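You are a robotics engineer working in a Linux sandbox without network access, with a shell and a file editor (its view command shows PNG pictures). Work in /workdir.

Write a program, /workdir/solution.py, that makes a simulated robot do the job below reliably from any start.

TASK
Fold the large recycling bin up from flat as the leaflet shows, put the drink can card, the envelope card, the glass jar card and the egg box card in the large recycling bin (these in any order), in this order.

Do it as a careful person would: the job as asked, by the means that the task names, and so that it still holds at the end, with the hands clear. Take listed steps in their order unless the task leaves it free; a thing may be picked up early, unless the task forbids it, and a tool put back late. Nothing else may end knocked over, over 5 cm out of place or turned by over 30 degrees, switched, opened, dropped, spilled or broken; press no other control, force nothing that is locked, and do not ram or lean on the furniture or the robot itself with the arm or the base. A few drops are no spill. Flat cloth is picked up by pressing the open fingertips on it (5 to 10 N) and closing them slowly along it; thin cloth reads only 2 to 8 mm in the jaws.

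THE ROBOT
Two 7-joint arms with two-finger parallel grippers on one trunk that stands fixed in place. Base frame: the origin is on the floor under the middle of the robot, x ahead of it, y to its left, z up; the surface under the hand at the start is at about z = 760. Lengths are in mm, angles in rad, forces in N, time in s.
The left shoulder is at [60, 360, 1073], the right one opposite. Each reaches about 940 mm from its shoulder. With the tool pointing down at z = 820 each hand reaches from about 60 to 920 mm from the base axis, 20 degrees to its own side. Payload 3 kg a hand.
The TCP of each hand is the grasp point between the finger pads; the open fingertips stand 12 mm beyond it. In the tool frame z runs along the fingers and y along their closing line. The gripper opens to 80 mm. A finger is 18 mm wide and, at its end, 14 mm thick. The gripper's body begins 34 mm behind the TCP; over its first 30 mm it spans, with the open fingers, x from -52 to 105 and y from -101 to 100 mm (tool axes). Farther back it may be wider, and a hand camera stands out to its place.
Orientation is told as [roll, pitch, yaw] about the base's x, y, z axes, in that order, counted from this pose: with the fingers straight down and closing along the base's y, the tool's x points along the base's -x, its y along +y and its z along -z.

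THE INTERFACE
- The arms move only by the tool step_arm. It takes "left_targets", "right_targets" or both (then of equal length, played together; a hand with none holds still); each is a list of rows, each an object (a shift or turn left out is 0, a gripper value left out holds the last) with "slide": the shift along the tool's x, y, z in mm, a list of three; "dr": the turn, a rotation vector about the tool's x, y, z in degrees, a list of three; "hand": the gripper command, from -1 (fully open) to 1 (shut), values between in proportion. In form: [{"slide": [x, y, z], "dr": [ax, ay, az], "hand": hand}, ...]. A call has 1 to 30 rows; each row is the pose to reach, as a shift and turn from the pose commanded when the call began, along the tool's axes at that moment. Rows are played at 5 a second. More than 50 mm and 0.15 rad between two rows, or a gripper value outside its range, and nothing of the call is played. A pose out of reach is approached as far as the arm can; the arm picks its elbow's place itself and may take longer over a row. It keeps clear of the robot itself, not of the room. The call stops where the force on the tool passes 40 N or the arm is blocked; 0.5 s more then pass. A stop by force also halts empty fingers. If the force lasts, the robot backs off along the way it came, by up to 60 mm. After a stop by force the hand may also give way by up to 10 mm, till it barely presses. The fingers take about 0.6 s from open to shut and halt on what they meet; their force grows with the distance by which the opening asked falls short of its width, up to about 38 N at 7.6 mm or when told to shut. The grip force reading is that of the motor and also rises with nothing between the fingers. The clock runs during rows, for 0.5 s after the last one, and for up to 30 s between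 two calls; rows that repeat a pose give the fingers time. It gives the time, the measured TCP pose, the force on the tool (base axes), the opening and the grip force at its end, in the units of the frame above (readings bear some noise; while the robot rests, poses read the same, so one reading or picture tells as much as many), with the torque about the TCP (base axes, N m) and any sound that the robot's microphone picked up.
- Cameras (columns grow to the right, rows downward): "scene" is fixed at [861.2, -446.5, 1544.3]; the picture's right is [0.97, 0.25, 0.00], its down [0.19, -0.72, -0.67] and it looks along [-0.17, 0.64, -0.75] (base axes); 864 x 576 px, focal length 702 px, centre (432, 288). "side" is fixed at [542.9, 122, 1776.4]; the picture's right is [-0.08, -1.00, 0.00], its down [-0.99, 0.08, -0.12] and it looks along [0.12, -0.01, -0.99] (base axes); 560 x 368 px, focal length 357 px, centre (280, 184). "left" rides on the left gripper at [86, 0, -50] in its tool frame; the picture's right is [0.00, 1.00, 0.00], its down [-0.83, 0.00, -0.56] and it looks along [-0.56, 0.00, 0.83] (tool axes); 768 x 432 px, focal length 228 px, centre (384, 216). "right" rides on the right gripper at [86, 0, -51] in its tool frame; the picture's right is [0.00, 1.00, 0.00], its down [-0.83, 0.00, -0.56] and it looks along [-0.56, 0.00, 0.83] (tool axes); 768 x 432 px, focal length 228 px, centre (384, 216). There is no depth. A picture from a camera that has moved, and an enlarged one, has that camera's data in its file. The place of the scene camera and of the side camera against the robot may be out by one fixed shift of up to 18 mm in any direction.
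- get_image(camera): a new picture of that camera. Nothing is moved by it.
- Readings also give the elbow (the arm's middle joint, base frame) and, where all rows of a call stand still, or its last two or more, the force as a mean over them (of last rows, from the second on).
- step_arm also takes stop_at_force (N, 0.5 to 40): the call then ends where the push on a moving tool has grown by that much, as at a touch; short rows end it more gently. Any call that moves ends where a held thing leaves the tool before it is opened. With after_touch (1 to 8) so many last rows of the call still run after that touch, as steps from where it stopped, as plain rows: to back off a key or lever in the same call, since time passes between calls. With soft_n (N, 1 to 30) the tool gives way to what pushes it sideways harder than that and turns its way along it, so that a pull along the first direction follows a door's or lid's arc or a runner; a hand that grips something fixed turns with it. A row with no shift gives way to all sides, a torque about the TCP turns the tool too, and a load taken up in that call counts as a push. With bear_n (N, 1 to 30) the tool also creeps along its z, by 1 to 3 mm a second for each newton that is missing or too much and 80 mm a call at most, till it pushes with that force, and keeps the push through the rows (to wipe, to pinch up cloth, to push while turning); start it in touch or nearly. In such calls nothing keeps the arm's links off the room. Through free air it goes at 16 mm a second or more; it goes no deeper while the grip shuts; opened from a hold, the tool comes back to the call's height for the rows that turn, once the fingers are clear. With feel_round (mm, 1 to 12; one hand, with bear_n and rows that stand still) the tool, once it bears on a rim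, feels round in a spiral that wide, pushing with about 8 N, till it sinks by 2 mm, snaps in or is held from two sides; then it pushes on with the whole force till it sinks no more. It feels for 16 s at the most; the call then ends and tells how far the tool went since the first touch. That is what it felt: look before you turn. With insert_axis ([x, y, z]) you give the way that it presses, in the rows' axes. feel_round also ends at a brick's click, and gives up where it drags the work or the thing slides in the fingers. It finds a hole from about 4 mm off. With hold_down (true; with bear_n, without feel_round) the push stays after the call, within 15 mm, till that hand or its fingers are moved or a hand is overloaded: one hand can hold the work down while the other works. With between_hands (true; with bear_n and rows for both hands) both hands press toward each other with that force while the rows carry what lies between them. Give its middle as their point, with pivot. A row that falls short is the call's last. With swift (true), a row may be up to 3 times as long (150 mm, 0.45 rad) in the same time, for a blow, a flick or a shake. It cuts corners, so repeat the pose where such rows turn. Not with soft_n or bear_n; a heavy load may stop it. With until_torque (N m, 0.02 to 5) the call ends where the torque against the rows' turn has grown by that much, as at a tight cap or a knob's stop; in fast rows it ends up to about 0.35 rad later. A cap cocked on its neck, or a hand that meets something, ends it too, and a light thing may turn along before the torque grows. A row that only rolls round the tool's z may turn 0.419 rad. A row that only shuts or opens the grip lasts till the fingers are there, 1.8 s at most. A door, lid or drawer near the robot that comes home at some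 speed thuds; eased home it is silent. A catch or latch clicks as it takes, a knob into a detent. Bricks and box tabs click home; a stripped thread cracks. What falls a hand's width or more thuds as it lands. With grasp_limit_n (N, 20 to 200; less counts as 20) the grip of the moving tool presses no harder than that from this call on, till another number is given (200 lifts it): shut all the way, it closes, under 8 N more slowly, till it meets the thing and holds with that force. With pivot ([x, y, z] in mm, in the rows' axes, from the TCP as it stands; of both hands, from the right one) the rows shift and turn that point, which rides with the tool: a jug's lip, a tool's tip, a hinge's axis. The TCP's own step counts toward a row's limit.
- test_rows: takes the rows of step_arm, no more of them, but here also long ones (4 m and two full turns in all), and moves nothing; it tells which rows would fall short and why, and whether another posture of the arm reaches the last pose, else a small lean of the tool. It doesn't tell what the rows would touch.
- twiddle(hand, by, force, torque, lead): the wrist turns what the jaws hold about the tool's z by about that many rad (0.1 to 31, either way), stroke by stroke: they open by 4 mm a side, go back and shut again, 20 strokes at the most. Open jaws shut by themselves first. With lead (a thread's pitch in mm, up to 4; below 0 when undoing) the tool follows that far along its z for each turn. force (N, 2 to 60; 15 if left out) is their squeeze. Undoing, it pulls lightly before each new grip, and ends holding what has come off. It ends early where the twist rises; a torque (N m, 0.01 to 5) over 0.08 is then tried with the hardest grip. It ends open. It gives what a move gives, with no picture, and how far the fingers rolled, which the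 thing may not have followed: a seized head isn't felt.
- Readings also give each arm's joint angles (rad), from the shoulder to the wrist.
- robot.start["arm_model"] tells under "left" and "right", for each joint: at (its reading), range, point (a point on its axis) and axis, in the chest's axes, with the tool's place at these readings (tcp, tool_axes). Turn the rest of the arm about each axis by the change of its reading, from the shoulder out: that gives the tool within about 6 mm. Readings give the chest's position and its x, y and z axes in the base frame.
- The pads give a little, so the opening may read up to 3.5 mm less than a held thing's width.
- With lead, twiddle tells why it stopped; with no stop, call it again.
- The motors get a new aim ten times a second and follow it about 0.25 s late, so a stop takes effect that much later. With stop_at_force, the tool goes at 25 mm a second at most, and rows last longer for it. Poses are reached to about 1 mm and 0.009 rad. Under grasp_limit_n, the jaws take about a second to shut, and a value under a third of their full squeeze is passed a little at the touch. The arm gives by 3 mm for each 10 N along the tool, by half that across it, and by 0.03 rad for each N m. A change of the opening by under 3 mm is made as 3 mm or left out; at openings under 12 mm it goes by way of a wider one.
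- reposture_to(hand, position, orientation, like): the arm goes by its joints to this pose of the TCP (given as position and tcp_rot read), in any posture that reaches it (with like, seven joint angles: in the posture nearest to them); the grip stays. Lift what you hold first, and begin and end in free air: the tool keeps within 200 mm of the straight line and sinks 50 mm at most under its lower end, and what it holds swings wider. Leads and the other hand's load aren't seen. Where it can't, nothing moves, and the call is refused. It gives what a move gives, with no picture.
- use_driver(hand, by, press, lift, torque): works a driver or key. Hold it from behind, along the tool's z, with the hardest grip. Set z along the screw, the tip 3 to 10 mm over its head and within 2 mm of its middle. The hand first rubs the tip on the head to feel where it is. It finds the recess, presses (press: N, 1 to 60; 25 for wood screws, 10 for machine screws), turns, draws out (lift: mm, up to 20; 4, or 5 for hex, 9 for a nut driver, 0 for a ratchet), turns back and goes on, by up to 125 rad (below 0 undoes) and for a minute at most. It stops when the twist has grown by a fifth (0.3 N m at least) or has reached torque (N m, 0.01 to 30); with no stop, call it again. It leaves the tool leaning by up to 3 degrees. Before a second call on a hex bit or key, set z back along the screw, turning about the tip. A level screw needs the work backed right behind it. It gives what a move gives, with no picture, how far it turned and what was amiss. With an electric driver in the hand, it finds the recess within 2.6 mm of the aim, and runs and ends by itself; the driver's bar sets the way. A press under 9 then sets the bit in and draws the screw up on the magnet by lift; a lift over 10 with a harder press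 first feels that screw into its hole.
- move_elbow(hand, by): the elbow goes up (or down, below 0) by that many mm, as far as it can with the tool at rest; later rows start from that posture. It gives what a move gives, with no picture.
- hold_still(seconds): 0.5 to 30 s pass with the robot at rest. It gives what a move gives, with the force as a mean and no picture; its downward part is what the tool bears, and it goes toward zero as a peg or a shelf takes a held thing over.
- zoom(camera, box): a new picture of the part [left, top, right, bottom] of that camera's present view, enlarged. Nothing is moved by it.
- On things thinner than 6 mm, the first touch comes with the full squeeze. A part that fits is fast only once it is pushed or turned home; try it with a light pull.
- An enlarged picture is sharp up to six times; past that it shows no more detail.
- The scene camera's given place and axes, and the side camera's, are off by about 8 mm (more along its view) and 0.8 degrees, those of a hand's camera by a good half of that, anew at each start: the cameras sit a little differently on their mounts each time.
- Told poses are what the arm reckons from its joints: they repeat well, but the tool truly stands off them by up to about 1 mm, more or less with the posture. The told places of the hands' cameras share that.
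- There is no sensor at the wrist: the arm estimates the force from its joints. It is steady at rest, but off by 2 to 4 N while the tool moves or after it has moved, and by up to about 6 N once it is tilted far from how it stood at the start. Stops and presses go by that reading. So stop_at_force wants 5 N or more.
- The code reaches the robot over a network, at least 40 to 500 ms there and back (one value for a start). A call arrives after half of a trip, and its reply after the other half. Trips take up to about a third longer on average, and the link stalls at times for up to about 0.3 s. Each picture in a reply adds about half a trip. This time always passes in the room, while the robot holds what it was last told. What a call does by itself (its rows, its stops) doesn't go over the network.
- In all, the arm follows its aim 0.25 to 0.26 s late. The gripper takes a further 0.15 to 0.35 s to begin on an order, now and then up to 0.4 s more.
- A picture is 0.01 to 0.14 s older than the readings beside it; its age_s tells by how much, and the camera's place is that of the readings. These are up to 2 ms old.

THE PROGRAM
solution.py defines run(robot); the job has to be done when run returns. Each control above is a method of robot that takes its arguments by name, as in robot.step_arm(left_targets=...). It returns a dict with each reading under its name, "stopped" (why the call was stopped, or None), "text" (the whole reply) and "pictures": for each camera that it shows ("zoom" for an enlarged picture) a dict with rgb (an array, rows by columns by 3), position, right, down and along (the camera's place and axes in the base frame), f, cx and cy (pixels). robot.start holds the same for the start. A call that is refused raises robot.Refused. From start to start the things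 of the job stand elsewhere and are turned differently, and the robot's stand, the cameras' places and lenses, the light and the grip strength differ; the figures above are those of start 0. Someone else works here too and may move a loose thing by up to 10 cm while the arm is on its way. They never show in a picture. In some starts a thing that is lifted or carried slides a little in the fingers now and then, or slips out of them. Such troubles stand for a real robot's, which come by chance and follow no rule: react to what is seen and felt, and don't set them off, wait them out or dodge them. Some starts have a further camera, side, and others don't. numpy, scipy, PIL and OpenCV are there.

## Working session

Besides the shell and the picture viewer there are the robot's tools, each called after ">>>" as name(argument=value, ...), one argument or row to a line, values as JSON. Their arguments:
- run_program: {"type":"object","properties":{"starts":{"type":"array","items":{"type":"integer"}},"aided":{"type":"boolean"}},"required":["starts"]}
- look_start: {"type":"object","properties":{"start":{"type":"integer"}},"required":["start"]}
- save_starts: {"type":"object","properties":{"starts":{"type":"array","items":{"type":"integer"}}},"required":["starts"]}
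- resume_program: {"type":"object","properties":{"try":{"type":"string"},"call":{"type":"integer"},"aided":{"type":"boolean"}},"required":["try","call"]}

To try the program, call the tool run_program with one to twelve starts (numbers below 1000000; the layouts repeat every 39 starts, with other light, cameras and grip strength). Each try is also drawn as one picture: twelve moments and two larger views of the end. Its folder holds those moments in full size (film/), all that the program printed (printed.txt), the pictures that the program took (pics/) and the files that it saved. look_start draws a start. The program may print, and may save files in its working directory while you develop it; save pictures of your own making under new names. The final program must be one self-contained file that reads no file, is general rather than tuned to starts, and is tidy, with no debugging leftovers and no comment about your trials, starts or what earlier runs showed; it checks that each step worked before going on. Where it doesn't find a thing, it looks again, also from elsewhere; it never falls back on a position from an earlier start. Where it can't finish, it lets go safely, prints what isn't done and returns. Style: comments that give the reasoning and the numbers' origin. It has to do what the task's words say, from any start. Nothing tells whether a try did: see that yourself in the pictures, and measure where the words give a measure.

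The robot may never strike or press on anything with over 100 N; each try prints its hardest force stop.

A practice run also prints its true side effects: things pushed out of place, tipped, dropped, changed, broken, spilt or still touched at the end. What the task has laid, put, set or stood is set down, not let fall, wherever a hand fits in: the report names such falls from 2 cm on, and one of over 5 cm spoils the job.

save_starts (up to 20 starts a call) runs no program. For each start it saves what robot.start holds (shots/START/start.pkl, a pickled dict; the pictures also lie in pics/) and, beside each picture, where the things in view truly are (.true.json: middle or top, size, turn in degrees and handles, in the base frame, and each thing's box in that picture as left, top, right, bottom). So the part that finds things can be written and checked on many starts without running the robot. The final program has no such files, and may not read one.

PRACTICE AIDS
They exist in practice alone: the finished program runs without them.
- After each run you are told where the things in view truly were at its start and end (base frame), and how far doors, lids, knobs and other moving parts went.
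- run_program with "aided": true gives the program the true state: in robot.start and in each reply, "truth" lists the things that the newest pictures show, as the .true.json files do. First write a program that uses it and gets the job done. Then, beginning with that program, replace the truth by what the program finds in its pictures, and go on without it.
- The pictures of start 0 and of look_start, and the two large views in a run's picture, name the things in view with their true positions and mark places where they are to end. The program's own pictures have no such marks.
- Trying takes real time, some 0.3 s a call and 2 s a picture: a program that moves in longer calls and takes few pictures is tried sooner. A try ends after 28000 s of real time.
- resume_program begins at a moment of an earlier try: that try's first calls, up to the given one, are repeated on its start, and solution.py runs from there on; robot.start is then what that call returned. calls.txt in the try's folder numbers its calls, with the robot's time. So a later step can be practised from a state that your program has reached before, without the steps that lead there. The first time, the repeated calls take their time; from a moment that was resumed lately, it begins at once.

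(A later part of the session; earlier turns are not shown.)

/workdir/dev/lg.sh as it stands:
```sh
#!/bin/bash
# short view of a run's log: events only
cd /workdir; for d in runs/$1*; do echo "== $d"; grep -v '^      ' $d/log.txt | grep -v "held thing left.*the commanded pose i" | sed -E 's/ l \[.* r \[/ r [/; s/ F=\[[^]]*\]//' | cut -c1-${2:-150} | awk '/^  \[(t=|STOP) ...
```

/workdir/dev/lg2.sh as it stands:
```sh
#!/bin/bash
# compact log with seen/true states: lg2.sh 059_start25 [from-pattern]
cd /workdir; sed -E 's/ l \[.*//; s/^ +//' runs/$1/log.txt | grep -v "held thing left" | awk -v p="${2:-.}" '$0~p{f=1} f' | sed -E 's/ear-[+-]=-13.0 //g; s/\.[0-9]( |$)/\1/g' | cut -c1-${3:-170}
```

>>> run_program(
  starts=[7811,7825,7829,7830,7832,7833,7834,7835,7836,7837],
  aided=true,
)

```text
start 7811: the program ran to its end; ended at 450 s after 252 calls; force stops 0; side effects: none; picture: runs/074_start7811/film.png
truly, at the start (base frame, mm): large recycling bin middle [520.0, 258.0, 761.0], turned 78.0 degrees; drink can card middle [619.0, -52.0, 786.0], turned 88.0 degrees; large recycling bin top [516.0, 259.0, 762.0], turned 78.0 degrees; envelope card middle [622.0, 40.0, 786.0], turned 88.0 degrees; glass jar card middle [564.0, -27.0, 786.0], turned 88.0 degrees; egg box card middle [567.0, 65.0, 786.0], turned 88.0 degrees; tea bag card middle [621.0, -6.0, 786.0], turned 88.0 degrees; glue tube card middle [566.0, 19.0, 786.0], turned 88.0 degrees; large recycling bin right front ear middle [616.0, 335.0, 761.0], turned to -0.0 degrees (shut 90.0, open 0.0); large recycling bin right outer wall middle [542.0, 360.0, 761.0], turned to 0.0 degrees (shut 90.0, open 0.0); large recycling bin right wall top middle [548.0, 390.0, 761.0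], turned to -0.0 degrees (shut 90.0, open 0.0); large recycling bin right inner wall middle [555.0, 420.0, 761.0], turned to -0.0 degrees (shut 90.0, open 0.0); card holder middle [594.0, 18.0, 769.0], turned 88.0 degrees; large recycling bin front wall middle [598.0, 241.0, 761.0], turned to -0.0 degrees (shut 90.0, open 0.0); large recycling bin right back ear middle [464.0, 368.0, 761.0], turned to -0.0 degrees (shut 90.0, open 0.0); large recycling bin back wall middle [442.0, 275.0, 761.0], turned to -0.0 degrees (shut 90.0, open 0.0)
truly, at the end (base frame, mm): 
truly, parts that move: large recycling bin right front ear turns from 90 (shut) to 0 (open) degrees: -0 at the start, -30.9 to 172.1 on the way, 89.4 at the end; large recycling bin right outer wall turns from 90 (shut) to 0 (open) degrees: 0 at the start, 0 to 90.4 on the way, 89.5 at the end; large recycling bin right wall top turns from 90 (shut) to 0 (open) degrees: -0 at the start, -0 to 103.7 on the way, 91.3 at the end; large recycling bin right inner wall turns from 90 (shut) to 0 (open) degrees: -0 at the start, -0 to 94.7 on the way, 88 at the end; large recycling bin front wall turns from 90 (shut) to 0 (open) degrees: -0 at the start, -0 to 154.5 on the way, 90.2 at the end; large recycling bin right back ear turns from 90 (shut) to 0 (open) degrees: -0 at the start, -32.4 to 172.1 on the way, 89.4 at the end; large recycling bin back wall turns from 90 (shut) to 0 (open) degrees: -0 at the start, -0 to 154.8 on the way, 89.9 at the end; large recycling bin left front ear turns from 90 (shut) to 0 (open) degrees: -0 at the start, -31 to 172.1 on the way, 89.4 at the end

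start 7825: the program ran to its end; ended at 526 s after 272 calls; force stops 0; side effects: none; picture: runs/074_start7825/film.png
truly, at the start (base frame, mm): large recycling bin middle [599.0, 113.0, 763.0], turned -43.0 degrees; drink can card middle [507.0, -195.0, 786.0], turned 8.0 degrees; large recycling bin top [602.0, 116.0, 764.0], turned -43.0 degrees; envelope card middle [598.0, -181.0, 786.0], turned 8.0 degrees; glass jar card middle [521.0, -136.0, 786.0], turned 8.0 degrees; egg box card middle [612.0, -123.0, 786.0], turned 8.0 degrees; large recycling bin left outer wall middle [522.0, 184.0, 762.0], turned to 0.2 degrees (shut 90.0, open 0.0); large recycling bin left front ear middle [476.0, 121.0, 761.0], turned to 0.3 degrees (shut 90.0, open 0.0); large recycling bin left wall top middle [500.0, 205.0, 762.0], turned to 0.1 degrees (shut 90.0, open 0.0); large recycling bin left inner wall middle [477.0, 225.0, 761.0], turned to 0.0 degrees (shut 90.0, open 0.0); large recycling bin left back ear middle [582.0, 235.0, 762.0], turned to -0.0 degrees (shut 90.0, open 0.0); large recycling bin front wall middle [545.0, 54.0, 762.0], turned to 0.0 degrees (shut 90.0, open 0.0); tea bag card middle [552.0, -188.0, 786.0], turned 8.0 degrees; large recycling bin back wall middle [653.0, 171.0, 763.0], turned to 0.0 degrees (shut 90.0, open 0.0); glue tube card middle [567.0, -129.0, 786.0], turned 8.0 degrees; card holder middle [571.0, -157.0, 769.0], turned 8.0 degrees
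truly, at the end (base frame, mm): large recycling bin middle [522.0, 235.0, 761.0], turned 90.0 degrees; drink can card middle [540.0, 259.0, 763.0], turned 180.0 degrees; large recycling bin top [518.0, 235.0, 762.0], turned 90.0 degrees; envelope card middle [540.0, 206.0, 763.0], turned 180.0 degrees; glass jar card middle [504.0, 262.0, 763.0], turned 180.0 degrees; egg box card middle [492.0, 207.0, 763.0], turned 180.0 degrees; large recycling bin right wall top middle [522.0, 309.0, 818.0], turned to 91.7 degrees (shut 90.0, open 0.0); large recycling bin right back ear middle [494.0, 309.0, 788.0], turned to 89.4 degrees (shut 90.0, open 0.0); large recycling bin right outer wall middle [522.0, 311.0, 790.0], turned to 89.5 degrees (shut 90.0, open 0.0); large recycling bin right inner wall middle [522.0, 306.0, 790.0], turned to 87.6 degrees (shut 90.0, open 0.0); large recycling bin right front ear middle [551.0, 308.0, 788.0], turned to 89.4 degrees (shut 90.0, open 0.0); large recycling bin back wall middle [471.0, 235.0, 790.0], turned to 90.0 degrees (shut 90.0, open 0.0); large recycling bin front wall middle [573.0, 234.0, 790.0], turned to 90.2 degrees (shut 90.0, open 0.0); large recycling bin left wall top middle [521.0, 161.0, 818.0], turned to 94.1 degrees (shut 90.0, open 0.0)
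truly, parts that move: large recycling bin left outer wall turns from 90 (shut) to 0 (open) degrees: 0.2 at the start, 0 to 90.4 on the way, 89.5 at the end; large recycling bin left front ear turns from 90 (shut) to 0 (open) degrees: 0.3 at the start, -29.7 to 172 on the way, 89.4 at the end; large recycling bin left wall top turns from 90 (shut) to 0 (open) degrees: 0.1 at the start, -0 to 103.7 on the way, 94.1 at the end; large recycling bin left inner wall turns from 90 (shut) to 0 (open) degrees: 0 at the start, 0 to 104.2 on the way, 85.2 at the end; large recycling bin left back ear turns from 90 (shut) to 0 (open) degrees: -0 at the start, -33.9 to 172 on the way, 89.4 at the end; large recycling bin front wall turns from 90 (shut) to 0 (open) degrees: 0 at the start, 0 to 154.2 on the way, 90.2 at the end; large recycling bin back wall turns from 90 (shut) to 0 (open) degrees: 0 at the start, 0 to 155.2 on the way, 90 at the end; large recycling bin right front ear turns from 90 (shut) to 0 (open) degrees: -0 at the start, -29.7 to 172 on the way, 89.4 at the end

start 7829: the program ran to its end; ended at 486 s after 259 calls; force stops 0; side effects: none; picture: runs/074_start7829/film.png
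truly, at the start (base frame, mm): large recycling bin middle [659.0, 117.0, 762.0], turned -175.0 degrees; drink can card middle [575.0, -252.0, 786.0], turned -95.0 degrees; large recycling bin top [659.0, 113.0, 763.0], turned -175.0 degrees; envelope card middle [568.0, -344.0, 786.0], turned -95.0 degrees; glass jar card middle [629.0, -280.0, 786.0], turned -95.0 degrees; egg box card middle [622.0, -371.0, 786.0], turned -95.0 degrees; large recycling bin right wall top middle [524.0, 105.0, 761.0], turned to 0.2 degrees (shut 90.0, open 0.0); large recycling bin right outer wall middle [555.0, 108.0, 761.0], turned to 0.6 degrees (shut 90.0, open 0.0); large recycling bin right inner wall middle [494.0, 102.0, 761.0], turned to 0.1 degrees (shut 90.0, open 0.0); large recycling bin right front ear middle [557.0, 186.0, 761.0], turned to 0.2 degrees (shut 90.0, open 0.0); tea bag card middle [571.0, -298.0, 786.0], turned -95.0 degrees; large recycling bin right back ear middle [570.0, 31.0, 761.0], turned to 0.2 degrees (shut 90.0, open 0.0); large recycling bin front wall middle [652.0, 196.0, 762.0], turned to -0.0 degrees (shut 90.0, open 0.0); sweet wrapper card middle [564.0, -390.0, 786.0], turned -95.0 degrees; glue tube card middle [625.0, -325.0, 786.0], turned -95.0 degrees; card holder middle [598.0, -323.0, 769.0], turned -95.0 degrees
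truly, at the end (base frame, mm): large recycling bin middle [512.0, 186.0, 761.0], turned 91.0 degrees; drink can card middle [532.0, 214.0, 763.0], turned 1.0 degrees; large recycling bin top [508.0, 186.0, 762.0], turned 91.0 degrees; envelope card middle [531.0, 162.0, 763.0], turned 1.0 degrees; glass jar card middle [495.0, 213.0, 763.0], turned 1.0 degrees; egg box card middle [496.0, 159.0, 763.0], turned 1.0 degrees; sweet wrapper card middle [565.0, -390.0, 786.0], turned -95.0 degrees; large recycling bin right wall top middle [511.0, 260.0, 818.0], turned to 91.2 degrees (shut 90.0, open 0.0); large recycling bin right back ear middle [482.0, 260.0, 788.0], turned to 89.4 degrees (shut 90.0, open 0.0); large recycling bin right outer wall middle [511.0, 262.0, 790.0], turned to 89.5 degrees (shut 90.0, open 0.0); large recycling bin right inner wall middle [511.0, 257.0, 790.0], turned to 88.0 degrees (shut 90.0, open 0.0); tea bag card middle [573.0, -298.0, 786.0], turned -95.0 degrees; large recycling bin right front ear middle [540.0, 261.0, 788.0], turned to 89.4 degrees (shut 90.0, open 0.0); card holder middle [598.0, -323.0, 769.0], turned -95.0 degrees; glue tube card middle [627.0, -326.0, 786.0], turned -94.0 degrees; large recycling bin back wall middle [461.0, 186.0, 790.0], turned to 90.1 degrees (shut 90.0, open 0.0)
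truly, parts that move: large recycling bin right wall top turns from 90 (shut) to 0 (open) degrees: 0.2 at the start, -1 to 103.5 on the way, 91.2 at the end; large recycling bin right outer wall turns from 90 (shut) to 0 (open) degrees: 0.6 at the start, -0.1 to 90.4 on the way, 89.5 at the end; large recycling bin right inner wall turns from 90 (shut) to 0 (open) degrees: 0.1 at the start, -0 to 93.5 on the way, 88 at the end; large recycling bin right front ear turns from 90 (shut) to 0 (open) degrees: 0.2 at the start, -29.7 to 172.1 on the way, 89.4 at the end; large recycling bin right back ear turns from 90 (shut) to 0 (open) degrees: 0.2 at the start, -27.5 to 172.1 on the way, 89.4 at the end; large recycling bin front wall turns from 90 (shut) to 0 (open) degrees: -0 at the start, -0 to 154.2 on the way, 90.2 at the end; large recycling bin left front ear turns from 90 (shut) to 0 (open) degrees: -0 at the start, -29.8 to 172.1 on the way, 89.4 at the end; large recycling bin back wall turns from 90 (shut) to 0 (open) degrees: -0 at the start, -0 to 153.6 on the way, 90.1 at the end

start 7830: the program ran to its end; ended at 487 s after 273 calls; force stops 1, the hardest at 40 N; side effects: none; picture: runs/074_start7830/film.png
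truly, at the start (base frame, mm): large recycling bin middle [681.0, 96.0, 763.0], turned -161.0 degrees; drink can card middle [716.0, -179.0, 786.0], turned 127.0 degrees; large recycling bin top [682.0, 92.0, 764.0], turned -161.0 degrees; envelope card middle [660.0, -106.0, 786.0], turned 127.0 degrees; glass jar card middle [657.0, -195.0, 786.0], turned 127.0 degrees; egg box card middle [602.0, -122.0, 786.0], turned 127.0 degrees; glue tube card middle [630.0, -158.0, 786.0], turned 127.0 degrees; tea bag card middle [688.0, -143.0, 786.0], turned 127.0 degrees; card holder middle [652.0, -141.0, 769.0], turned 127.0 degrees; sweet wrapper card middle [633.0, -69.0, 786.0], turned 127.0 degrees; large recycling bin front wall middle [655.0, 171.0, 762.0], turned to -0.0 degrees (shut 90.0, open 0.0); large recycling bin right front ear middle [565.0, 139.0, 761.0], turned to 0.1 degrees (shut 90.0, open 0.0); large recycling bin left front ear middle [746.0, 201.0, 763.0], turned to -0.0 degrees (shut 90.0, open 0.0); large recycling bin right outer wall middle [582.0, 62.0, 762.0], turned to 0.1 degrees (shut 90.0, open 0.0); large recycling bin right wall top middle [553.0, 52.0, 761.0], turned to 0.0 degrees (shut 90.0, open 0.0); large recycling bin left outer wall middle [780.0, 130.0, 764.0], turned to 0.0 degrees (shut 90.0, open 0.0)
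truly, at the end (base frame, mm): large recycling bin middle [595.0, 172.0, 761.0], turned 90.0 degrees; drink can card middle [613.0, 200.0, 763.0], turned -180.0 degrees; large recycling bin top [591.0, 172.0, 762.0], turned 90.0 degrees; envelope card middle [614.0, 147.0, 763.0], turned -179.0 degrees; glass jar card middle [576.0, 201.0, 763.0], turned -179.0 degrees; egg box card middle [577.0, 144.0, 763.0], turned 180.0 degrees; large recycling bin right wall top middle [595.0, 246.0, 818.0], turned to 91.1 degrees (shut 90.0, open 0.0); large recycling bin right back ear middle [567.0, 246.0, 788.0], turned to 89.4 degrees (shut 90.0, open 0.0); large recycling bin right outer wall middle [595.0, 248.0, 790.0], turned to 89.5 degrees (shut 90.0, open 0.0); large recycling bin right inner wall middle [595.0, 243.0, 790.0], turned to 88.2 degrees (shut 90.0, open 0.0)
truly, parts that move: large recycling bin front wall turns from 90 (shut) to 0 (open) degrees: -0 at the start, -0 to 154.3 on the way, 90 at the end; large recycling bin right front ear turns from 90 (shut) to 0 (open) degrees: 0.1 at the start, -30.3 to 172.1 on the way, 89.4 at the end; large recycling bin left front ear turns from 90 (shut) to 0 (open) degrees: -0 at the start, -30.3 to 172.1 on the way, 89.4 at the end; large recycling bin right outer wall turns from 90 (shut) to 0 (open) degrees: 0.1 at the start, -0.1 to 90.4 on the way, 89.5 at the end; large recycling bin right wall top turns from 90 (shut) to 0 (open) degrees: 0 at the start, -0.9 to 103.8 on the way, 91.1 at the end; large recycling bin left outer wall turns from 90 (shut) to 0 (open) degrees: 0 at the start, 0 to 90.4 on the way, 89.5 at the end; large recycling bin right inner wall turns from 90 (shut) to 0 (open) degrees: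 -0 at the start, -0.1 to 98.3 on the way, 88.2 at the end; large recycling bin left wall top turns from 90 (shut) to 0 (open) degrees: -0 at the start, -0 to 103.5 on the way, 91 at the end

start 7832: the program ran to its end; ended at 434 s after 230 calls; force stops 0; side effects: none; picture: runs/074_start7832/film.png
truly, at the start (base frame, mm): large recycling bin middle [702.0, 213.0, 761.0], turned -97.0 degrees; drink can card middle [712.0, -99.0, 786.0], turned -173.0 degrees; large recycling bin top [706.0, 213.0, 762.0], turned -97.0 degrees; envelope card middle [620.0, -109.0, 786.0], turned -173.0 degrees; glass jar card middle [695.0, -157.0, 786.0], turned -173.0 degrees; egg box card middle [604.0, -167.0, 786.0], turned -173.0 degrees; sweet wrapper card middle [574.0, -114.0, 786.0], turned -173.0 degrees; glue tube card middle [649.0, -162.0, 786.0], turned -173.0 degrees; card holder middle [646.0, -134.0, 769.0], turned -173.0 degrees; tea bag card middle [666.0, -104.0, 786.0], turned -173.0 degrees; large recycling bin left front ear middle [637.0, 318.0, 761.0], turned to -0.0 degrees (shut 90.0, open 0.0); large recycling bin front wall middle [623.0, 223.0, 761.0], turned to -0.0 degrees (shut 90.0, open 0.0); large recycling bin left outer wall middle [715.0, 317.0, 761.0], turned to 0.0 degrees (shut 90.0, open 0.0); large recycling bin left wall top middle [719.0, 347.0, 761.0], turned to -0.0 degrees (shut 90.0, open 0.0); large recycling bin left inner wall middle [723.0, 377.0, 761.0], turned to -0.0 degrees (shut 90.0, open 0.0); large recycling bin right front ear middle [613.0, 128.0, 761.0], turned to -0.0 degrees (shut 90.0, open 0.0)
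truly, at the end (base frame, mm): large recycling bin middle [595.0, 175.0, 761.0], turned 90.0 degrees; drink can card middle [612.0, 204.0, 763.0], turned 0.0 degrees; large recycling bin top [591.0, 175.0, 762.0], turned 90.0 degrees; envelope card middle [613.0, 148.0, 763.0], turned 0.0 degrees; glass jar card middle [576.0, 203.0, 763.0], turned 0.0 degrees; egg box card middle [576.0, 149.0, 763.0], turned 0.0 degrees; large recycling bin right wall top middle [595.0, 249.0, 818.0], turned to 91.8 degrees (shut 90.0, open 0.0); large recycling bin right back ear middle [566.0, 249.0, 788.0], turned to 89.4 degrees (shut 90.0, open 0.0); large recycling bin right outer wall middle [595.0, 251.0, 790.0], turned to 89.5 degrees (shut 90.0, open 0.0); large recycling bin right inner wall middle [595.0, 246.0, 790.0], turned to 87.4 degrees (shut 90.0, open 0.0); large recycling bin right front ear middle [624.0, 249.0, 788.0], turned to 89.4 degrees (shut 90.0, open 0.0)
truly, parts that move: large recycling bin left front ear turns from 90 (shut) to 0 (open) degrees: -0 at the start, -26.8 to 172.1 on the way, 89.4 at the end; large recycling bin front wall turns from 90 (shut) to 0 (open) degrees: -0 at the start, -0 to 152.5 on the way, 90.5 at the end; large recycling bin left outer wall turns from 90 (shut) to 0 (open) degrees: 0 at the start, -0.1 to 90.3 on the way, 89.5 at the end; large recycling bin left wall top turns from 90 (shut) to 0 (open) degrees: -0 at the start, -0 to 102.1 on the way, 91.5 at the end; large recycling bin left inner wall turns from 90 (shut) to 0 (open) degrees: -0 at the start, -0 to 99.9 on the way, 87.8 at the end; large recycling bin right front ear turns from 90 (shut) to 0 (open) degrees: -0 at the start, -26.8 to 172.1 on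 the way, 89.4 at the end; large recycling bin right outer wall turns from 90 (shut) to 0 (open) degrees: 0 at the start, -0.1 to 90.4 on the way, 89.5 at the end; large recycling bin right wall top turns from 90 (shut) to 0 (open) degrees: -0 at the start, -1 to 103 on the way, 91.8 at the end

start 7833: the program ran to its end; ended at 495 s after 258 calls; force stops 0; side effects: none; picture: runs/074_start7833/film.png
truly, at the start (base frame, mm): large recycling bin middle [743.0, 200.0, 761.0], turned 55.0 degrees; drink can card middle [791.0, -127.0, 786.0], turned -161.0 degrees; large recycling bin top [740.0, 202.0, 762.0], turned 55.0 degrees; envelope card middle [704.0, -156.0, 786.0], turned -161.0 degrees; glass jar card middle [787.0, -187.0, 786.0], turned -161.0 degrees; egg box card middle [700.0, -217.0, 786.0], turned -161.0 degrees; large recycling bin left back ear middle [625.0, 166.0, 761.0], turned to 0.0 degrees (shut 90.0, open 0.0); large recycling bin back wall middle [678.0, 245.0, 761.0], turned to 0.0 degrees (shut 90.0, open 0.0); large recycling bin left outer wall middle [683.0, 114.0, 761.0], turned to -0.0 degrees (shut 90.0, open 0.0); large recycling bin left wall top middle [666.0, 89.0, 761.0], turned to -0.0 degrees (shut 90.0, open 0.0); large recycling bin left inner wall middle [648.0, 64.0, 761.0], turned to 0.0 degrees (shut 90.0, open 0.0); large recycling bin right back ear middle [735.0, 322.0, 761.0], turned to -0.0 degrees (shut 90.0, open 0.0); sweet wrapper card middle [660.0, -171.0, 786.0], turned -161.0 degrees; large recycling bin left front ear middle [752.0, 77.0, 761.0], turned to -0.0 degrees (shut 90.0, open 0.0); large recycling bin right outer wall middle [804.0, 285.0, 761.0], turned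 to 0.0 degrees (shut 90.0, open 0.0); large recycling bin front wall middle [809.0, 154.0, 761.0], turned to 0.0 degrees (shut 90.0, open 0.0)
truly, at the end (base frame, mm): large recycling bin middle [595.0, 172.0, 761.0], turned -90.0 degrees; drink can card middle [615.0, 199.0, 763.0], turned 0.0 degrees; large recycling bin top [599.0, 172.0, 762.0], turned -90.0 degrees; envelope card middle [616.0, 149.0, 763.0], turned 0.0 degrees; glass jar card middle [578.0, 200.0, 763.0], turned 0.0 degrees; egg box card middle [579.0, 146.0, 763.0], turned 0.0 degrees; large recycling bin left wall top middle [595.0, 246.0, 818.0], turned to 94.4 degrees (shut 90.0, open 0.0); large recycling bin left front ear middle [566.0, 246.0, 788.0], turned to 89.4 degrees (shut 90.0, open 0.0); large recycling bin left outer wall middle [595.0, 248.0, 790.0], turned to 89.5 degrees (shut 90.0, open 0.0); large recycling bin left inner wall middle [595.0, 243.0, 790.0], turned to 84.9 degrees (shut 90.0, open 0.0)
truly, parts that move: large recycling bin left back ear turns from 90 (shut) to 0 (open) degrees: 0 at the start, -27.5 to 172.1 on the way, 89.4 at the end; large recycling bin back wall turns from 90 (shut) to 0 (open) degrees: 0 at the start, 0 to 153.7 on the way, 89.8 at the end; large recycling bin left outer wall turns from 90 (shut) to 0 (open) degrees: -0 at the start, -0.1 to 90.4 on the way, 89.5 at the end; large recycling bin left wall top turns from 90 (shut) to 0 (open) degrees: -0 at the start, -1 to 103.7 on the way, 94.4 at the end; large recycling bin left inner wall turns from 90 (shut) to 0 (open) degrees: 0 at the start, 0 to 104.3 on the way, 84.9 at the end; large recycling bin right back ear turns from 90 (shut) to 0 (open) degrees: -0 at the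 start, -27.5 to 172.1 on the way, 89.4 at the end; large recycling bin left front ear turns from 90 (shut) to 0 (open) degrees: -0 at the start, -27.5 to 172.1 on the way, 89.4 at the end; large recycling bin right outer wall turns from 90 (shut) to 0 (open) degrees: 0 at the start, 0 to 90.4 on the way, 89.5 at the end

start 7834: the program ran to its end; ended at 478 s after 245 calls; force stops 0; side effects: none; picture: runs/074_start7834/film.png
truly, at the start (base frame, mm): large recycling bin middle [632.0, 364.0, 761.0], turned -73.0 degrees; drink can card middle [517.0, -155.0, 786.0], turned 22.0 degrees; large recycling bin top [636.0, 366.0, 762.0], turned -73.0 degrees; envelope card middle [602.0, -120.0, 786.0], turned 22.0 degrees; glass jar card middle [517.0, -94.0, 786.0], turned 22.0 degrees; egg box card middle [603.0, -59.0, 786.0], turned 22.0 degrees; tea bag card middle [560.0, -137.0, 786.0], turned 22.0 degrees; glue tube card middle [560.0, -77.0, 786.0], turned 22.0 degrees; card holder middle [571.0, -103.0, 769.0], turned 22.0 degrees; sweet wrapper card middle [645.0, -102.0, 786.0], turned 22.0 degrees; large recycling bin front wall middle [556.0, 341.0, 761.0], turned to -0.0 degrees (shut 90.0, open 0.0); large recycling bin left front ear middle [529.0, 433.0, 761.0], turned to 0.0 degrees (shut 90.0, open 0.0); large recycling bin right front ear middle [585.0, 250.0, 761.0], turned to -0.0 degrees (shut 90.0, open 0.0); large recycling bin left outer wall middle [601.0, 464.0, 761.0], turned to -0.0 degrees (shut 90.0, open 0.0); large recycling bin right outer wall middle [662.0, 264.0, 761.0], turned to -0.1 degrees (shut 90.0, open 0.0); large recycling bin left wall top middle [592.0, 494.0, 761.0], turned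 to 0.0 degrees (shut 90.0, open 0.0)
truly, at the end (base frame, mm): 
truly, parts that move: large recycling bin front wall turns from 90 (shut) to 0 (open) degrees: -0 at the start, -0 to 154.4 on the way, 90.2 at the end; large recycling bin left front ear turns from 90 (shut) to 0 (open) degrees: 0 at the start, -30.8 to 172.1 on the way, 89.4 at the end; large recycling bin right front ear turns from 90 (shut) to 0 (open) degrees: -0 at the start, -30.7 to 172.1 on the way, 89.4 at the end; large recycling bin left outer wall turns from 90 (shut) to 0 (open) degrees: -0 at the start, -0 to 90.4 on the way, 89.5 at the end; large recycling bin right outer wall turns from 90 (shut) to 0 (open) degrees: -0.1 at the start, -0.1 to 90.4 on the way, 89.5 at the end; large recycling bin left wall top turns from 90 (shut) to 0 (open) degrees: 0 at the start, 0 to 103.8 on the way, 91.3 at the end; large recycling bin right wall top turns from 90 (shut) to 0 (open) degrees: 0 at the start, -1 to 103.3 on the way, 90.9 at the end; large recycling bin right inner wall turns from 90 (shut) to 0 (open) degrees: 0 at the start, 0 to 102.4 on the way, 88.4 at the end

start 7835: the program ran to its end; ended at 487 s after 251 calls; force stops 0; side effects: none; picture: runs/074_start7835/film.png
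truly, at the start (base frame, mm): large recycling bin middle [736.0, 238.0, 761.0], turned 104.0 degrees; drink can card middle [783.0, -106.0, 786.0], turned 147.0 degrees; large recycling bin top [732.0, 237.0, 762.0], turned 104.0 degrees; envelope card middle [706.0, -55.0, 786.0], turned 147.0 degrees; glass jar card middle [733.0, -140.0, 786.0], turned 147.0 degrees; egg box card middle [656.0, -89.0, 786.0], turned 147.0 degrees; glue tube card middle [694.0, -114.0, 786.0], turned 147.0 degrees; sweet wrapper card middle [668.0, -30.0, 786.0], turned 147.0 degrees; card holder middle [710.0, -91.0, 769.0], turned 147.0 degrees; tea bag card middle [744.0, -80.0, 786.0], turned 147.0 degrees; large recycling bin right back ear middle [637.0, 312.0, 761.0], turned to 0.0 degrees (shut 90.0, open 0.0); large recycling bin back wall middle [659.0, 218.0, 761.0], turned to -0.0 degrees (shut 90.0, open 0.0); large recycling bin right outer wall middle [710.0, 339.0, 761.0], turned to -0.0 degrees (shut 90.0, open 0.0); large recycling bin right wall top middle [702.0, 369.0, 761.0], turned to -0.0 degrees (shut 90.0, open 0.0); large recycling bin right inner wall middle [695.0, 398.0, 761.0], turned to 0.0 degrees (shut 90.0, open 0.0); large recycling bin left back ear middle [684.0, 126.0, 761.0], turned to -0.0 degrees (shut 90.0, open 0.0)
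truly, at the end (base frame, mm): 
truly, parts that move: large recycling bin right back ear turns from 90 (shut) to 0 (open) degrees: 0 at the start, -31.9 to 172.1 on the way, 89.4 at the end; large recycling bin back wall turns from 90 (shut) to 0 (open) degrees: -0 at the start, -0 to 154.7 on the way, 90 at the end; large recycling bin right outer wall turns from 90 (shut) to 0 (open) degrees: -0 at the start, -0 to 90.5 on the way, 89.5 at the end; large recycling bin right wall top turns from 90 (shut) to 0 (open) degrees: -0 at the start, -0 to 103 on the way, 92.5 at the end; large recycling bin right inner wall turns from 90 (shut) to 0 (open) degrees: 0 at the start, 0 to 97.9 on the way, 86.8 at the end; large recycling bin left back ear turns from 90 (shut) to 0 (open) degrees: -0 at the start, -31.9 to 172.1 on the way, 89.4 at the end; large recycling bin left outer wall turns from 90 (shut) to 0 (open) degrees: -0.1 at the start, -0.1 to 90.4 on the way, 89.5 at the end; large recycling bin right front ear turns from 90 (shut) to 0 (open) degrees: -0 at the start, -27.5 to 172.1 on the way, 89.4 at the end

start 7836: the program ran to its end; ended at 435 s after 233 calls; force stops 0; side effects: none; picture: runs/074_start7836/film.png
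truly, at the start (base frame, mm): large recycling bin middle [594.0, 258.0, 761.0], turned -92.0 degrees; drink can card middle [570.0, -227.0, 786.0], turned 99.0 degrees; large recycling bin top [598.0, 258.0, 762.0], turned -92.0 degrees; envelope card middle [556.0, -136.0, 786.0], turned 99.0 degrees; glass jar card middle [511.0, -212.0, 786.0], turned 99.0 degrees; egg box card middle [497.0, -122.0, 786.0], turned 99.0 degrees; glue tube card middle [504.0, -167.0, 786.0], turned 99.0 degrees; large recycling bin right front ear middle [513.0, 165.0, 761.0], turned to -0.0 degrees (shut 90.0, open 0.0); large recycling bin front wall middle [514.0, 261.0, 761.0], turned to -0.0 degrees (shut 90.0, open 0.0); tea bag card middle [563.0, -181.0, 786.0], turned 99.0 degrees; card holder middle [532.0, -163.0, 769.0], turned 99.0 degrees; large recycling bin right outer wall middle [590.0, 154.0, 761.0], turned to 0.0 degrees (shut 90.0, open 0.0); large recycling bin right wall top middle [589.0, 123.0, 761.0], turned to -0.0 degrees (shut 90.0, open 0.0); sweet wrapper card middle [549.0, -90.0, 786.0], turned 99.0 degrees; large recycling bin left front ear middle [519.0, 356.0, 761.0], turned to -0.0 degrees (shut 90.0, open 0.0); large recycling bin right inner wall middle [588.0, 93.0, 761.0], turned to -0.0 degrees (shut 90.0, open 0.0)
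truly, at the end (base frame, mm): 
truly, parts that move: large recycling bin right front ear turns from 90 (shut) to 0 (open) degrees: -0 at the start, -30.8 to 172.1 on the way, 89.4 at the end; large recycling bin front wall turns from 90 (shut) to 0 (open) degrees: -0 at the start, -0 to 154.4 on the way, 90.4 at the end; large recycling bin right outer wall turns from 90 (shut) to 0 (open) degrees: 0 at the start, -0.1 to 90.4 on the way, 89.5 at the end; large recycling bin right wall top turns from 90 (shut) to 0 (open) degrees: -0 at the start, -1 to 102.7 on the way, 92.3 at the end; large recycling bin left front ear turns from 90 (shut) to 0 (open) degrees: -0 at the start, -30.9 to 172.1 on the way, 89.4 at the end; large recycling bin right inner wall turns from 90 (shut) to 0 (open) degrees: -0 at the start, -0 to 97.5 on the way, 87 at the end; large recycling bin right back ear turns from 90 (shut) to 0 (open) degrees: -0 at the start, -27.8 to 172.1 on the way, 89.4 at the end; large recycling bin left outer wall turns from 90 (shut) to 0 (open) degrees: 0 at the start, 0 to 90.4 on the way, 89.5 at the end

start 7837: the program ran to its end; ended at 590 s after 281 calls; force stops 0; side effects: none; picture: runs/074_start7837/film.png
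truly, at the start (base frame, mm): large recycling bin middle [573.0, 141.0, 763.0], turned 163.0 degrees; drink can card middle [434.0, -155.0, 786.0], turned -5.0 degrees; large recycling bin top [572.0, 137.0, 764.0], turned 163.0 degrees; envelope card middle [525.0, -162.0, 786.0], turned -5.0 degrees; glass jar card middle [461.0, -101.0, 786.0], turned -5.0 degrees; egg box card middle [553.0, -108.0, 786.0], turned -5.0 degrees; large recycling bin front wall middle [597.0, 217.0, 762.0], turned to 0.0 degrees (shut 90.0, open 0.0); large recycling bin right front ear middle [505.0, 244.0, 761.0], turned to 0.2 degrees (shut 90.0, open 0.0); large recycling bin right outer wall middle [473.0, 172.0, 762.0], turned to 0.2 degrees (shut 90.0, open 0.0); large recycling bin left front ear middle [687.0, 187.0, 763.0], turned to -0.0 degrees (shut 90.0, open 0.0); large recycling bin right wall top middle [444.0, 182.0, 761.0], turned to 0.1 degrees (shut 90.0, open 0.0); sweet wrapper card middle [571.0, -166.0, 786.0], turned -5.0 degrees; large recycling bin right inner wall middle [415.0, 191.0, 761.0], turned to 0.1 degrees (shut 90.0, open 0.0); tea bag card middle [479.0, -158.0, 786.0], turned -5.0 degrees; large recycling bin left outer wall middle [673.0, 110.0, 764.0], turned to 0.0 degrees (shut 90.0, open 0.0); large recycling bin back wall middle [549.0, 65.0, 763.0], turned to -0.0 degrees (shut 90.0, open 0.0)
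truly, at the end (base frame, mm): large recycling bin middle [446.0, 237.0, 761.0], turned -90.0 degrees; drink can card middle [464.0, 262.0, 763.0], turned 0.0 degrees; large recycling bin top [450.0, 237.0, 762.0], turned -90.0 degrees; envelope card middle [454.0, 208.0, 763.0], turned 0.0 degrees; glass jar card middle [429.0, 264.0, 763.0], turned 0.0 degrees; egg box card middle [428.0, 211.0, 765.0], turned 7.0 degrees; large recycling bin left wall top middle [446.0, 310.0, 818.0], turned to 92.8 degrees (shut 90.0, open 0.0); large recycling bin left front ear middle [417.0, 310.0, 788.0], turned to 89.4 degrees (shut 90.0, open 0.0); large recycling bin left outer wall middle [446.0, 313.0, 790.0], turned to 89.5 degrees (shut 90.0, open 0.0); large recycling bin left inner wall middle [446.0, 307.0, 790.0], turned to 86.5 degrees (shut 90.0, open 0.0); large recycling bin left back ear middle [474.0, 310.0, 788.0], turned to 89.4 degrees (shut 90.0, open 0.0); large recycling bin front wall middle [395.0, 236.0, 790.0], turned to 90.0 degrees (shut 90.0, open 0.0); large recycling bin back wall middle [497.0, 237.0, 790.0], turned to 90.0 degrees (shut 90.0, open 0.0); large recycling bin right wall top middle [446.0, 163.0, 818.0], turned to 91.0 degrees (shut 90.0, open 0.0); large recycling bin right front ear middle [418.0, 163.0, 788.0], turned to 89.4 degrees (shut 90.0, open 0.0); large recycling bin right inner wall middle [446.0, 166.0, 790.0], turned to 88.3 degrees (shut 90.0, open 0.0)
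truly, parts that move: large recycling bin front wall turns from 90 (shut) to 0 (open) degrees: 0 at the start, 0 to 154.6 on the way, 90 at the end; large recycling bin right front ear turns from 90 (shut) to 0 (open) degrees: 0.2 at the start, -31.1 to 172.1 on the way, 89.4 at the end; large recycling bin right outer wall turns from 90 (shut) to 0 (open) degrees: 0.2 at the start, -0.4 to 90.4 on the way, 89.5 at the end; large recycling bin left front ear turns from 90 (shut) to 0 (open) degrees: -0 at the start, -31.2 to 172.1 on the way, 89.4 at the end; large recycling bin right wall top turns from 90 (shut) to 0 (open) degrees: 0.1 at the start, -0.1 to 103.6 on the way, 91 at the end; large recycling bin right inner wall turns from 90 (shut) to 0 (open) degrees: 0.1 at the start, -0.1 to 107.7 on the way, 88.3 at the end; large recycling bin left outer wall turns from 90 (shut) to 0 (open) degrees: 0 at the start, -0.1 to 90.4 on the way, 89.5 at the end; large recycling bin back wall turns from 90 (shut) to 0 (open) degrees: -0 at the start, -0 to 154 on the way, 90 at the end
```

```bash
cd /workdir && dev/lg.sh 074; dev/lg2.sh 074_start7830 | head -60
```

```text
== runs/074_start7811
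survey 379 703 t=11; drag x=520.5 y=257.7 yaw=77.8 [ 15.  115.2   0. ] 8; drag x=537.9 y=346.9 yaw=76.6 [-0.8 25.5  0. ] 8; swing x=537.9 y=375.1 yaw=76.5 13.529270034317506; held t=65; wall+ t=89; wall- t=112; fork t=131; gripped t=137; ear True t=148; ear True t=160; tipped t=170; gripped t=174;   [heard click t=194]; press 7.2 [73.8 -0.8 24.6] 7.1; end True t=196; beyond 0.00; turned t=223; gripped t=229; ear True t=241; ear True t=253; tipped t=263; gripped t=266; press 7.2 [73.6 -0.4 25.9] 7.8; press 14 [73.7 -0.6 25.9] 13.6; press 0 [73.9 -0.8 25.9] 6.2;   [heard click t=297]; press 14 [73.4 -0.9 24.5] 14.3; end True t=297; beyond 0.00; brought t=323; redness [101.2 101.  100.3 100.5  99.3 100.1  98.9]; redness [ 61.1 101.6  61.7  90.6  63.4 102.3  64.7]; taken True t=358; laid True 1320 t=371; taken True t=381; laid True 1917 t=396; taken True t=406; laid True 2942 t=421; taken True t=431; laid True 3727 t=443; 
== runs/074_start7825
survey 382 700 t=12; drag x=599.6 y=111.6 yaw=137.3 [-150.   -0.   -0.] 38; drag x=459.3 y=109.7 yaw=140.5 [ 33.3 100.6   0. ] 8; drag x=492.4 y=190.4 yaw=139.1 [ 1.7 26.9  0. ] 8; drag x=495.8 y=217.7 yaw=138.4 [-0.9 26.2  0. ] 8; drag x=496.8 y=239.7 yaw=138.0 [-1.5 24.1  0. ] 8; swing x=495.3 y=267.9 yaw=137.3 -47.320506714381935; drag x=435.2 y=255.6 yaw=93.0 [ 86.8 -17.6   0. ] 8; drag x=500.3 y=235.7 yaw=91.8 [21.7  0.   0. ] 8; held t=128; wall+ t=152; wall- t=178; fork t=198; gripped t=204; ear True t=217; ear True t=229; tipped t=239; gripped t=243; press 7.2 [74.2 -1.3 25.8] 8.9; press 14 [74.5 -1.5 25.8] 13.9; press 0 [74.7 -1.5 25.5] 7.4;   [heard click t=273]; press 14 [73.8 -1.1 24.4] 14.1; end True t=273; beyond 0.00; turned t=301; gripped t=307; ear True t=320; ear True t=332; tipped t=342; gripped t=346;   [heard click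 t=369]; press 7.2 [73.7 -0.8 24.6] 7.0; end True t=371; beyond 0.00; redness [102.3 103.3 102.5 102.6 200.  200.  200. ]; redness [ 63.6 101.5  63.   89.9  64.4 102.   64.6]; taken True t=418; laid True 1197 t=435; taken True t=448; laid True 1789 t=463; taken True t=476; laid True 2683 t=491; taken True t=504; laid True 3370 t=519; 
== runs/074_start7829
survey 431 750 t=12; drag x=659.1 y=116.9 yaw=5.0 [-150.   -0.   -0.] 38; stray [744.  125.6 760. ] 18.0; swing x=505.5 y=114.9 yaw=5.7 50.0; drag x=459.5 y=162.8 yaw=53.0 [100.4   3.5   0. ] 8; swing x=534.7 y=161.2 yaw=52.2 37.80023515897077; drag x=485.0 y=164.9 yaw=87.6 [28.  17.1  0. ] 8; held t=118; wall+ t=142; wall- t=165; fork t=184; gripped t=190; ear True t=202; ear True t=215; tipped t=225; gripped t=230;   [heard click t=253]; press 7.2 [73.4 -0.2 24.4] 6.5; end True t=255; beyond 0.00; turned t=282; gripped t=289; ear True t=301; ear True t=314; tipped t=324; gripped t=328;   [heard click t=348]; press 7.2 [73.1 -0.4 24.5] 6.5; end True t=353; beyond 0.00; redness [ 64.  102.   63.8  91.2  66.5 103.3  67.6]; taken True t=394; laid True 1038 t=407; taken True t=417; laid True 2061 t=431; taken True t=442; laid True 2747 t=455; taken True t=466; laid True 3650 t=479; 
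== runs/074_start7830
survey 532 850 t=14; drag x=682.6 y=95.0 yaw=18.8 [-100.6   -0.    -0. ] 38; stray [806.9  91.7 760. ] 29.999999999999996; drag x=591.9 y=93.4 yaw=18.9 [ 41.  102.7   0. ] 8; swing x=633.2 y=187.2 yaw=16.3 50.0; drag x=580.2 y=226.5 yaw=63.4 [68.7 -8.3  0. ] 8; swing x=643.9 y=218.0 yaw=63.5 26.48243359643184; held t=104; wall+ t=127; wall- t=150; fork t=170; gripped t=176; ear True t=188; 
  [STOP t=190 stopped in row 5 (left hand): the force on the tool passed its limit at 40 N (th]
ear None t=194; ear True t=206; tipped t=215; gripped t=219;   [heard click t=241]; press 7.2 [73.2 -0.5 24.4] 7.4; end True t=243; beyond 0.00; turned t=269; gripped t=276; ear True t=287; ear True t=300; tipped t=309; gripped t=313;   [heard click t=335]; press 7.2 [73.1 -1.3 24.5] 7.0; end True t=337; beyond 0.00; brought t=363; redness [102.  101.4 101.3 101.1 100.  100.6  99.6]; redness [ 61.6 101.2  61.2  89.2  66.  103.8  66.2]; taken True t=397; laid True 1093 t=411; taken True t=420; laid True 1867 t=432; taken True t=442; laid True 2798 t=456; taken True t=466; laid True 3426 t=479; 
== runs/074_start7832
survey 529 850 t=11; drag x=700.6 y=213.2 yaw=82.9 [-80.   -0.6   0. ] 8; held t=45; wall+ t=68; wall- t=92; fork t=112; gripped t=118; ear True t=130; ear True t=141; tipped t=151; gripped t=154;   [heard click t=178]; press 7.2 [73.2 -0.4 24.1] 6.7; end True t=178; beyond 0.00; turned t=205; gripped t=211; ear True t=223; ear True t=235; tipped t=244; gripped t=248;   [heard click t=271]; press 7.2 [72.9 -1.3 24.3] 6.9; end True t=271; beyond 0.00; brought t=296; redness [ 62.6 103.2  63.4  90.9  65.5 131.   65.9]; taken True t=327; laid True 871 t=343; taken True t=356; laid True 1837 t=371; taken True t=384; laid True 2499 t=399; taken True t=411; laid True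 3323 t=426; 
== runs/074_start7833
survey 531 851 t=12; drag x=743.8 y=200.8 yaw=55.1 [-120.3   -0.    -0. ] 38; drag x=701.9 y=200.8 yaw=52.8 [-83.6  -0.   -0. ] 38; swing x=642.1 y=199.9 yaw=51.2 38.79604171365321; drag x=591.7 y=203.6 yaw=87.1 [21.3  0.   0. ] 8; held t=84; wall+ t=108; wall- t=132; fork t=152; gripped t=158; ear True t=170; ear True t=183; tipped t=193; gripped t=198;   [heard click t=219]; press 7.2 [73.4 -1.  24.1] 6.6; end True t=221; beyond 0.00; turned t=249; gripped t=255; ear True t=268; ear True t=281; tipped t=290; gripped t=294; press 7.2 [73.4 -0.3 25.3] 7.7; press 14 [73.5 -0.6 25.3] 13.6; press 0 [73.4 -0.8 25.3] 5.9;   [heard click t=324]; press 14 [73.  -0.9 24. ] 14.0; end True t=324; beyond 0.00; brought t=351; redness [ 61.4 101.   62.1  91.1  63.5 103.2  64.3]; taken True t=383; laid True 895 t=400; taken True t=413; laid True 1861 t=430; taken True t=443; laid True 2277 t=458; taken True t=471; laid True 3221 t=488; 
== runs/074_start7834
survey 431 751 t=11; drag x=631.9 y=363.1 yaw=106.7 [-88.4  -0.   -0. ] 38; drag x=557.6 y=363.5 yaw=105.3 [ -24.  -122.7    0. ] 8; swing x=548.0 y=277.3 yaw=106.3 -16.29314726219134; drag x=525.5 y=277.0 yaw=90.8 [-12.5 -39.    0. ] 8; held t=85; wall+ t=110; wall- t=135; fork t=155; gripped t=162; ear True t=174; ear True t=186; tipped t=196; gripped t=200;   [heard click t=225]; press 7.2 [73.3  0.4 24.8] 7.2; end True t=225; beyond 0.00; turned t=252; gripped t=259; ear True t=271; ear True t=284; tipped t=294; gripped t=298;   [heard click t=322]; press 7.2 [73.1 -0.8 24.9] 6.7; end True t=322; beyond 0.00; redness [102.5 103.5 100.2 100.8 101.  102.2  99.8]; redness [ 58.7 101.1  60.1  89.5  59.9 109.1  67.6]; taken True t=371; laid True 1194 t=386; taken True t=398; laid True 1928 t=414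; taken True t=427; laid True 3016 t=442; taken True t=455; laid True 3557 t=471; 
== runs/074_start7835
survey 532 852 t=13; drag x=737.1 y=237.7 yaw=104.4 [-90.1  -0.   -0. ] 38; drag x=662.5 y=236.1 yaw=107.3 [-25.4  34.    0. ] 8; swing x=639.9 y=270.2 yaw=107.1 -17.133226218335892; held t=79; wall+ t=104; wall- t=128; fork t=149; gripped t=156; ear True t=169; ear True t=183; tipped t=193; gripped t=199;   [heard click t=224]; press 7.2 [73.1 -1.1 24.8] 7.6; end True t=224; beyond 0.00; turned t=253; gripped t=261; ear True t=273; ear True t=286; tipped t=296; gripped t=301;   [heard click t=325]; press 7.2 [73.4 -0.3 24.8] 7.2; end True t=327; beyond 0.00; brought t=357; redness [102.6 101.9 101.6 200.  102.1 200.  200. ]; redness [ 61.2 102.3  60.8  88.7  63.1 101.5  64.3]; taken True t=395; laid True 1014 t=408; taken True t=419; laid True 2090 t=432; taken True t=443; laid True 2784 t=457; taken True t=467; laid True 3540 t=480; 
== runs/074_start7836
survey 430 752 t=11; drag x=593.7 y=256.9 yaw=88.2 [-23.7 -18.9   0. ] 8; held t=45; wall+ t=69; wall- t=93; fork t=114; gripped t=120; ear True t=132; ear True t=145; tipped t=154; gripped t=158;   [heard click t=180]; press 7.2 [73.7 -0.6 24.6] 6.7; end True t=182; beyond 0.00; turned t=210; gripped t=217; ear True t=229; ear True t=242; tipped t=251; gripped t=255;   [heard click t=279]; press 7.2 [73.1 -0.9 24.7] 7.0; end True t=279; beyond 0.00; brought t=306; redness [200.  102.7 102.2 101.4 103.  101.6 100.5]; redness [ 61.9 101.7  63.2  90.4  66.8 107.6  67.6]; taken True t=341; laid True 1389 t=355; taken True t=365; laid True 2270 t=378; taken True t=388; laid True 3006 t=402; taken True t=414; laid True 3936 t=427; 
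== runs/074_start7837
survey 382 701 t=15; drag x=573.9 y=140.1 yaw=162.9 [-141.9   -0.    -0. ] 38; stray [667.7  51.8 760. ] 18.0; drag x=434.1 y=139.4 yaw=161.7 [ 49.9 101.2   0. ] 8; drag x=476.9 y=214.8 yaw=157.5 [ 7.2 48.2  0. ] 8; drag x=486.0 y=259.6 yaw=156.4 [-1.8 25.1  0. ] 8; swing x=484.9 y=279.9 yaw=156.0 -50.0; drag x=428.3 y=246.4 yaw=109.0 [119.1  -4.2   0. ] 8; swing x=543.3 y=232.0 yaw=107.0 -17.021331745451235; held t=161; wall+ t=187; wall- t=211; fork t=234; gripped t=241; ear True t=254; ear True t=268; tipped t=280; gripped t=286;   [heard click t=312]; press 7.2 [73.7 -0.6 24.5] 6.6; end True t=312; beyond 0.00; turned t=343; gripped t=350; ear True t=364; ear True t=379; tipped t=390; gripped t=395; press 7.2 [73.4 -0.8 25.8] 8.1; press 14 [73.2 -1.  25.6] 14.1; press 0 [73.9 -1.1 25.8] 6.0;   [heard click t=428]; press 14 [72.4 -1.3 24.4] 14.1; end True t=428; beyond 0.00; brought t=458; redness [ 62.1 100.7  62.   89.7  65.2 103.8  65. ]; taken True t=489; laid True 790 t=503; taken True t=515; laid True 1803 t=530; taken True t=542; laid True 2483 t=556; taken True t=568; laid True 3289 t=582; 
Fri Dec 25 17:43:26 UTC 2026
survey 532 850 t=14
x=682 y=95 yaw=18 agree 0.97 
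true [681.0, 96.0, 763.0] -161 1 
drag x=682 y=95 yaw=18 [-100   -0.    -0. ] 38
stray [806  91 760. ] 29.999999999999996
drag x=591 y=93 yaw=18 [ 41.  102   0. ] 8
swing x=633 y=187 yaw=16 50
drag x=580 y=226 yaw=63 [68 -8  0. ] 8
swing x=643 y=218 yaw=63 26.48243359643184
held t=104
x=607 y=217 yaw=88 agree 0.96 
true [607.0, 218.0, 761.0] -91 0 
wall+ t=127
x=614 y=217 yaw=87 wall+=91 ear++=-13 agree 0.87 
true [613.0, 218.0, 761.0] -93 0 lfe=-14 rfe=-14
wall- t=150
x=610 y=218 yaw=88 wall+=93 ear++=-13 wall-=93 ear+-=-13 agree 0.76 
true [610.0, 219.0, 761.0] -92 0 lbe=-12 lfe=-14 rbe=-12 rfe=-14
fork t=170
x=610 y=216 yaw=87 wall+=93 ear++=-13 wall-=84 ear+-=65 agree 0.84 
true [609.0, 217.0, 761.0] -92 0 lbe=67 lfe=-14 rbe=-12 rfe=-14
gripped t=176
x=609 y=216 yaw=87 wall+=93 ear++=-13 wall-=83 ear+-=65 agree 0.79 
true [609.0, 217.0, 761.0] -92 0 bw=83 fw=90 lbe=67 lfe=-14 rbe=-12 rfe=-14
ear True t=188
x=610 y=216 yaw=87 wall+=93 ear++=-13 wall-=87 ear+-=90 agree 0.76 
true [610.0, 217.0, 761.0] -92 0 bw=87 fw=90 lbe=91 lfe=-14 rbe=-12 rfe=-14
[STOP t=190 stopped in row 5 (left hand): the force on the tool passed its limit at 40 N (th]
ear None t=194
x=610 y=215 yaw=87 wall+=93 ear++=-13 wall-=87 ear+-=90 agree 0.76 
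true [609.0, 216.0, 761.0] -92 0 bw=87 fw=90 lbe=91 lfe=-10 rbe=-12 rfe=-14
ear True t=206
x=610 y=216 yaw=87 wall+=93 ear++=90 wall-=87 ear+-=90 agree 0.75 
true [609.0, 217.0, 761.0] -92 0 bw=87 fw=90 lbe=91 lfe=90 rbe=-12 rfe=-14
tipped t=215
x=610 y=216 yaw=87 wall+=92 ear++=90 outer+=16 wall-=87 ear+-=90 agree 0.77 
true [609.0, 217.0, 761.0] -92 0 bw=87 fw=90 lbe=90 lfe=90 rbe=-12 rfe=-14
gripped t=219
x=610 y=216 yaw=87 wall+=92 ear++=90 outer+=16 wall-=87 ear+-=90 agree 0.76 
true [609.0, 217.0, 761.0] -92 0 bw=87 fw=90 lbe=90 lfe=90 rbe=-12 rfe=-14
[heard click t=241]
press 7 [73 -0 24.4] 7
end True t=243
x=610 y=216 yaw=87 wall+=92 ear++=90 outer+=16 wall-=87 ear+-=90 agree 0.76 
true [609.0, 217.0, 761.0] -92 0 bw=88 fw=90 lbe=90 lfe=90 liw=88 low=90 lwt=92 rfe=-14
beyond 0.00
turned t=269
x=614 y=218 yaw=90 wall-=91 ear--=90 ear+-=-13 outer-=90 top-=94 inner-=85 wall+=89 ear-+=90 ear++=-13 agree 0.98 
true [614.0, 219.0, 761.0] 90 0 bw=88 fw=90 rbe=-12 rfe=-14
gripped t=276
x=614 y=218 yaw=90 wall-=93 ear--=90 ear+-=-13 outer-=90 top-=94 inner-=85 wall+=92 ear-+=90 ear++=-13 agree 0.90 
true [613.0, 218.0, 761.0] 90 0 bw=90 fw=90 lbe=89 lfe=89 liw=88 low=90 lwt=91 rbe=-12 rfe=-14
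ear True t=287
x=614 y=218 yaw=90 wall-=91 ear--=90 ear+-=90 outer-=90 top-=94 inner-=85 wall+=92 ear-+=90 ear++=-13 agree 0.91 
true [613.0, 219.0, 761.0] 91 0 bw=90 fw=90 lbe=89 lfe=89 liw=88 low=90 lwt=91 rbe=-12 rfe=91
ear True t=300
x=614 y=218 yaw=90 wall-=91 ear--=90 ear+-=90 outer-=90 top-=94 inner-=85 wall+=92 ear-+=90 ear++=90 agree 0.88 
true [613.0, 219.0, 761.0] 90 0 bw=90 fw=90 lbe=89 lfe=89 liw=88 low=90 lwt=91 rbe=90 rfe=91
tipped t=309
x=614 y=218 yaw=90 wall-=91 ear--=90 ear+-=90 outer-=90 top-=94 inner-=85 wall+=91 ear-+=90 ear++=90 outer+=16 agree 0.91 
```

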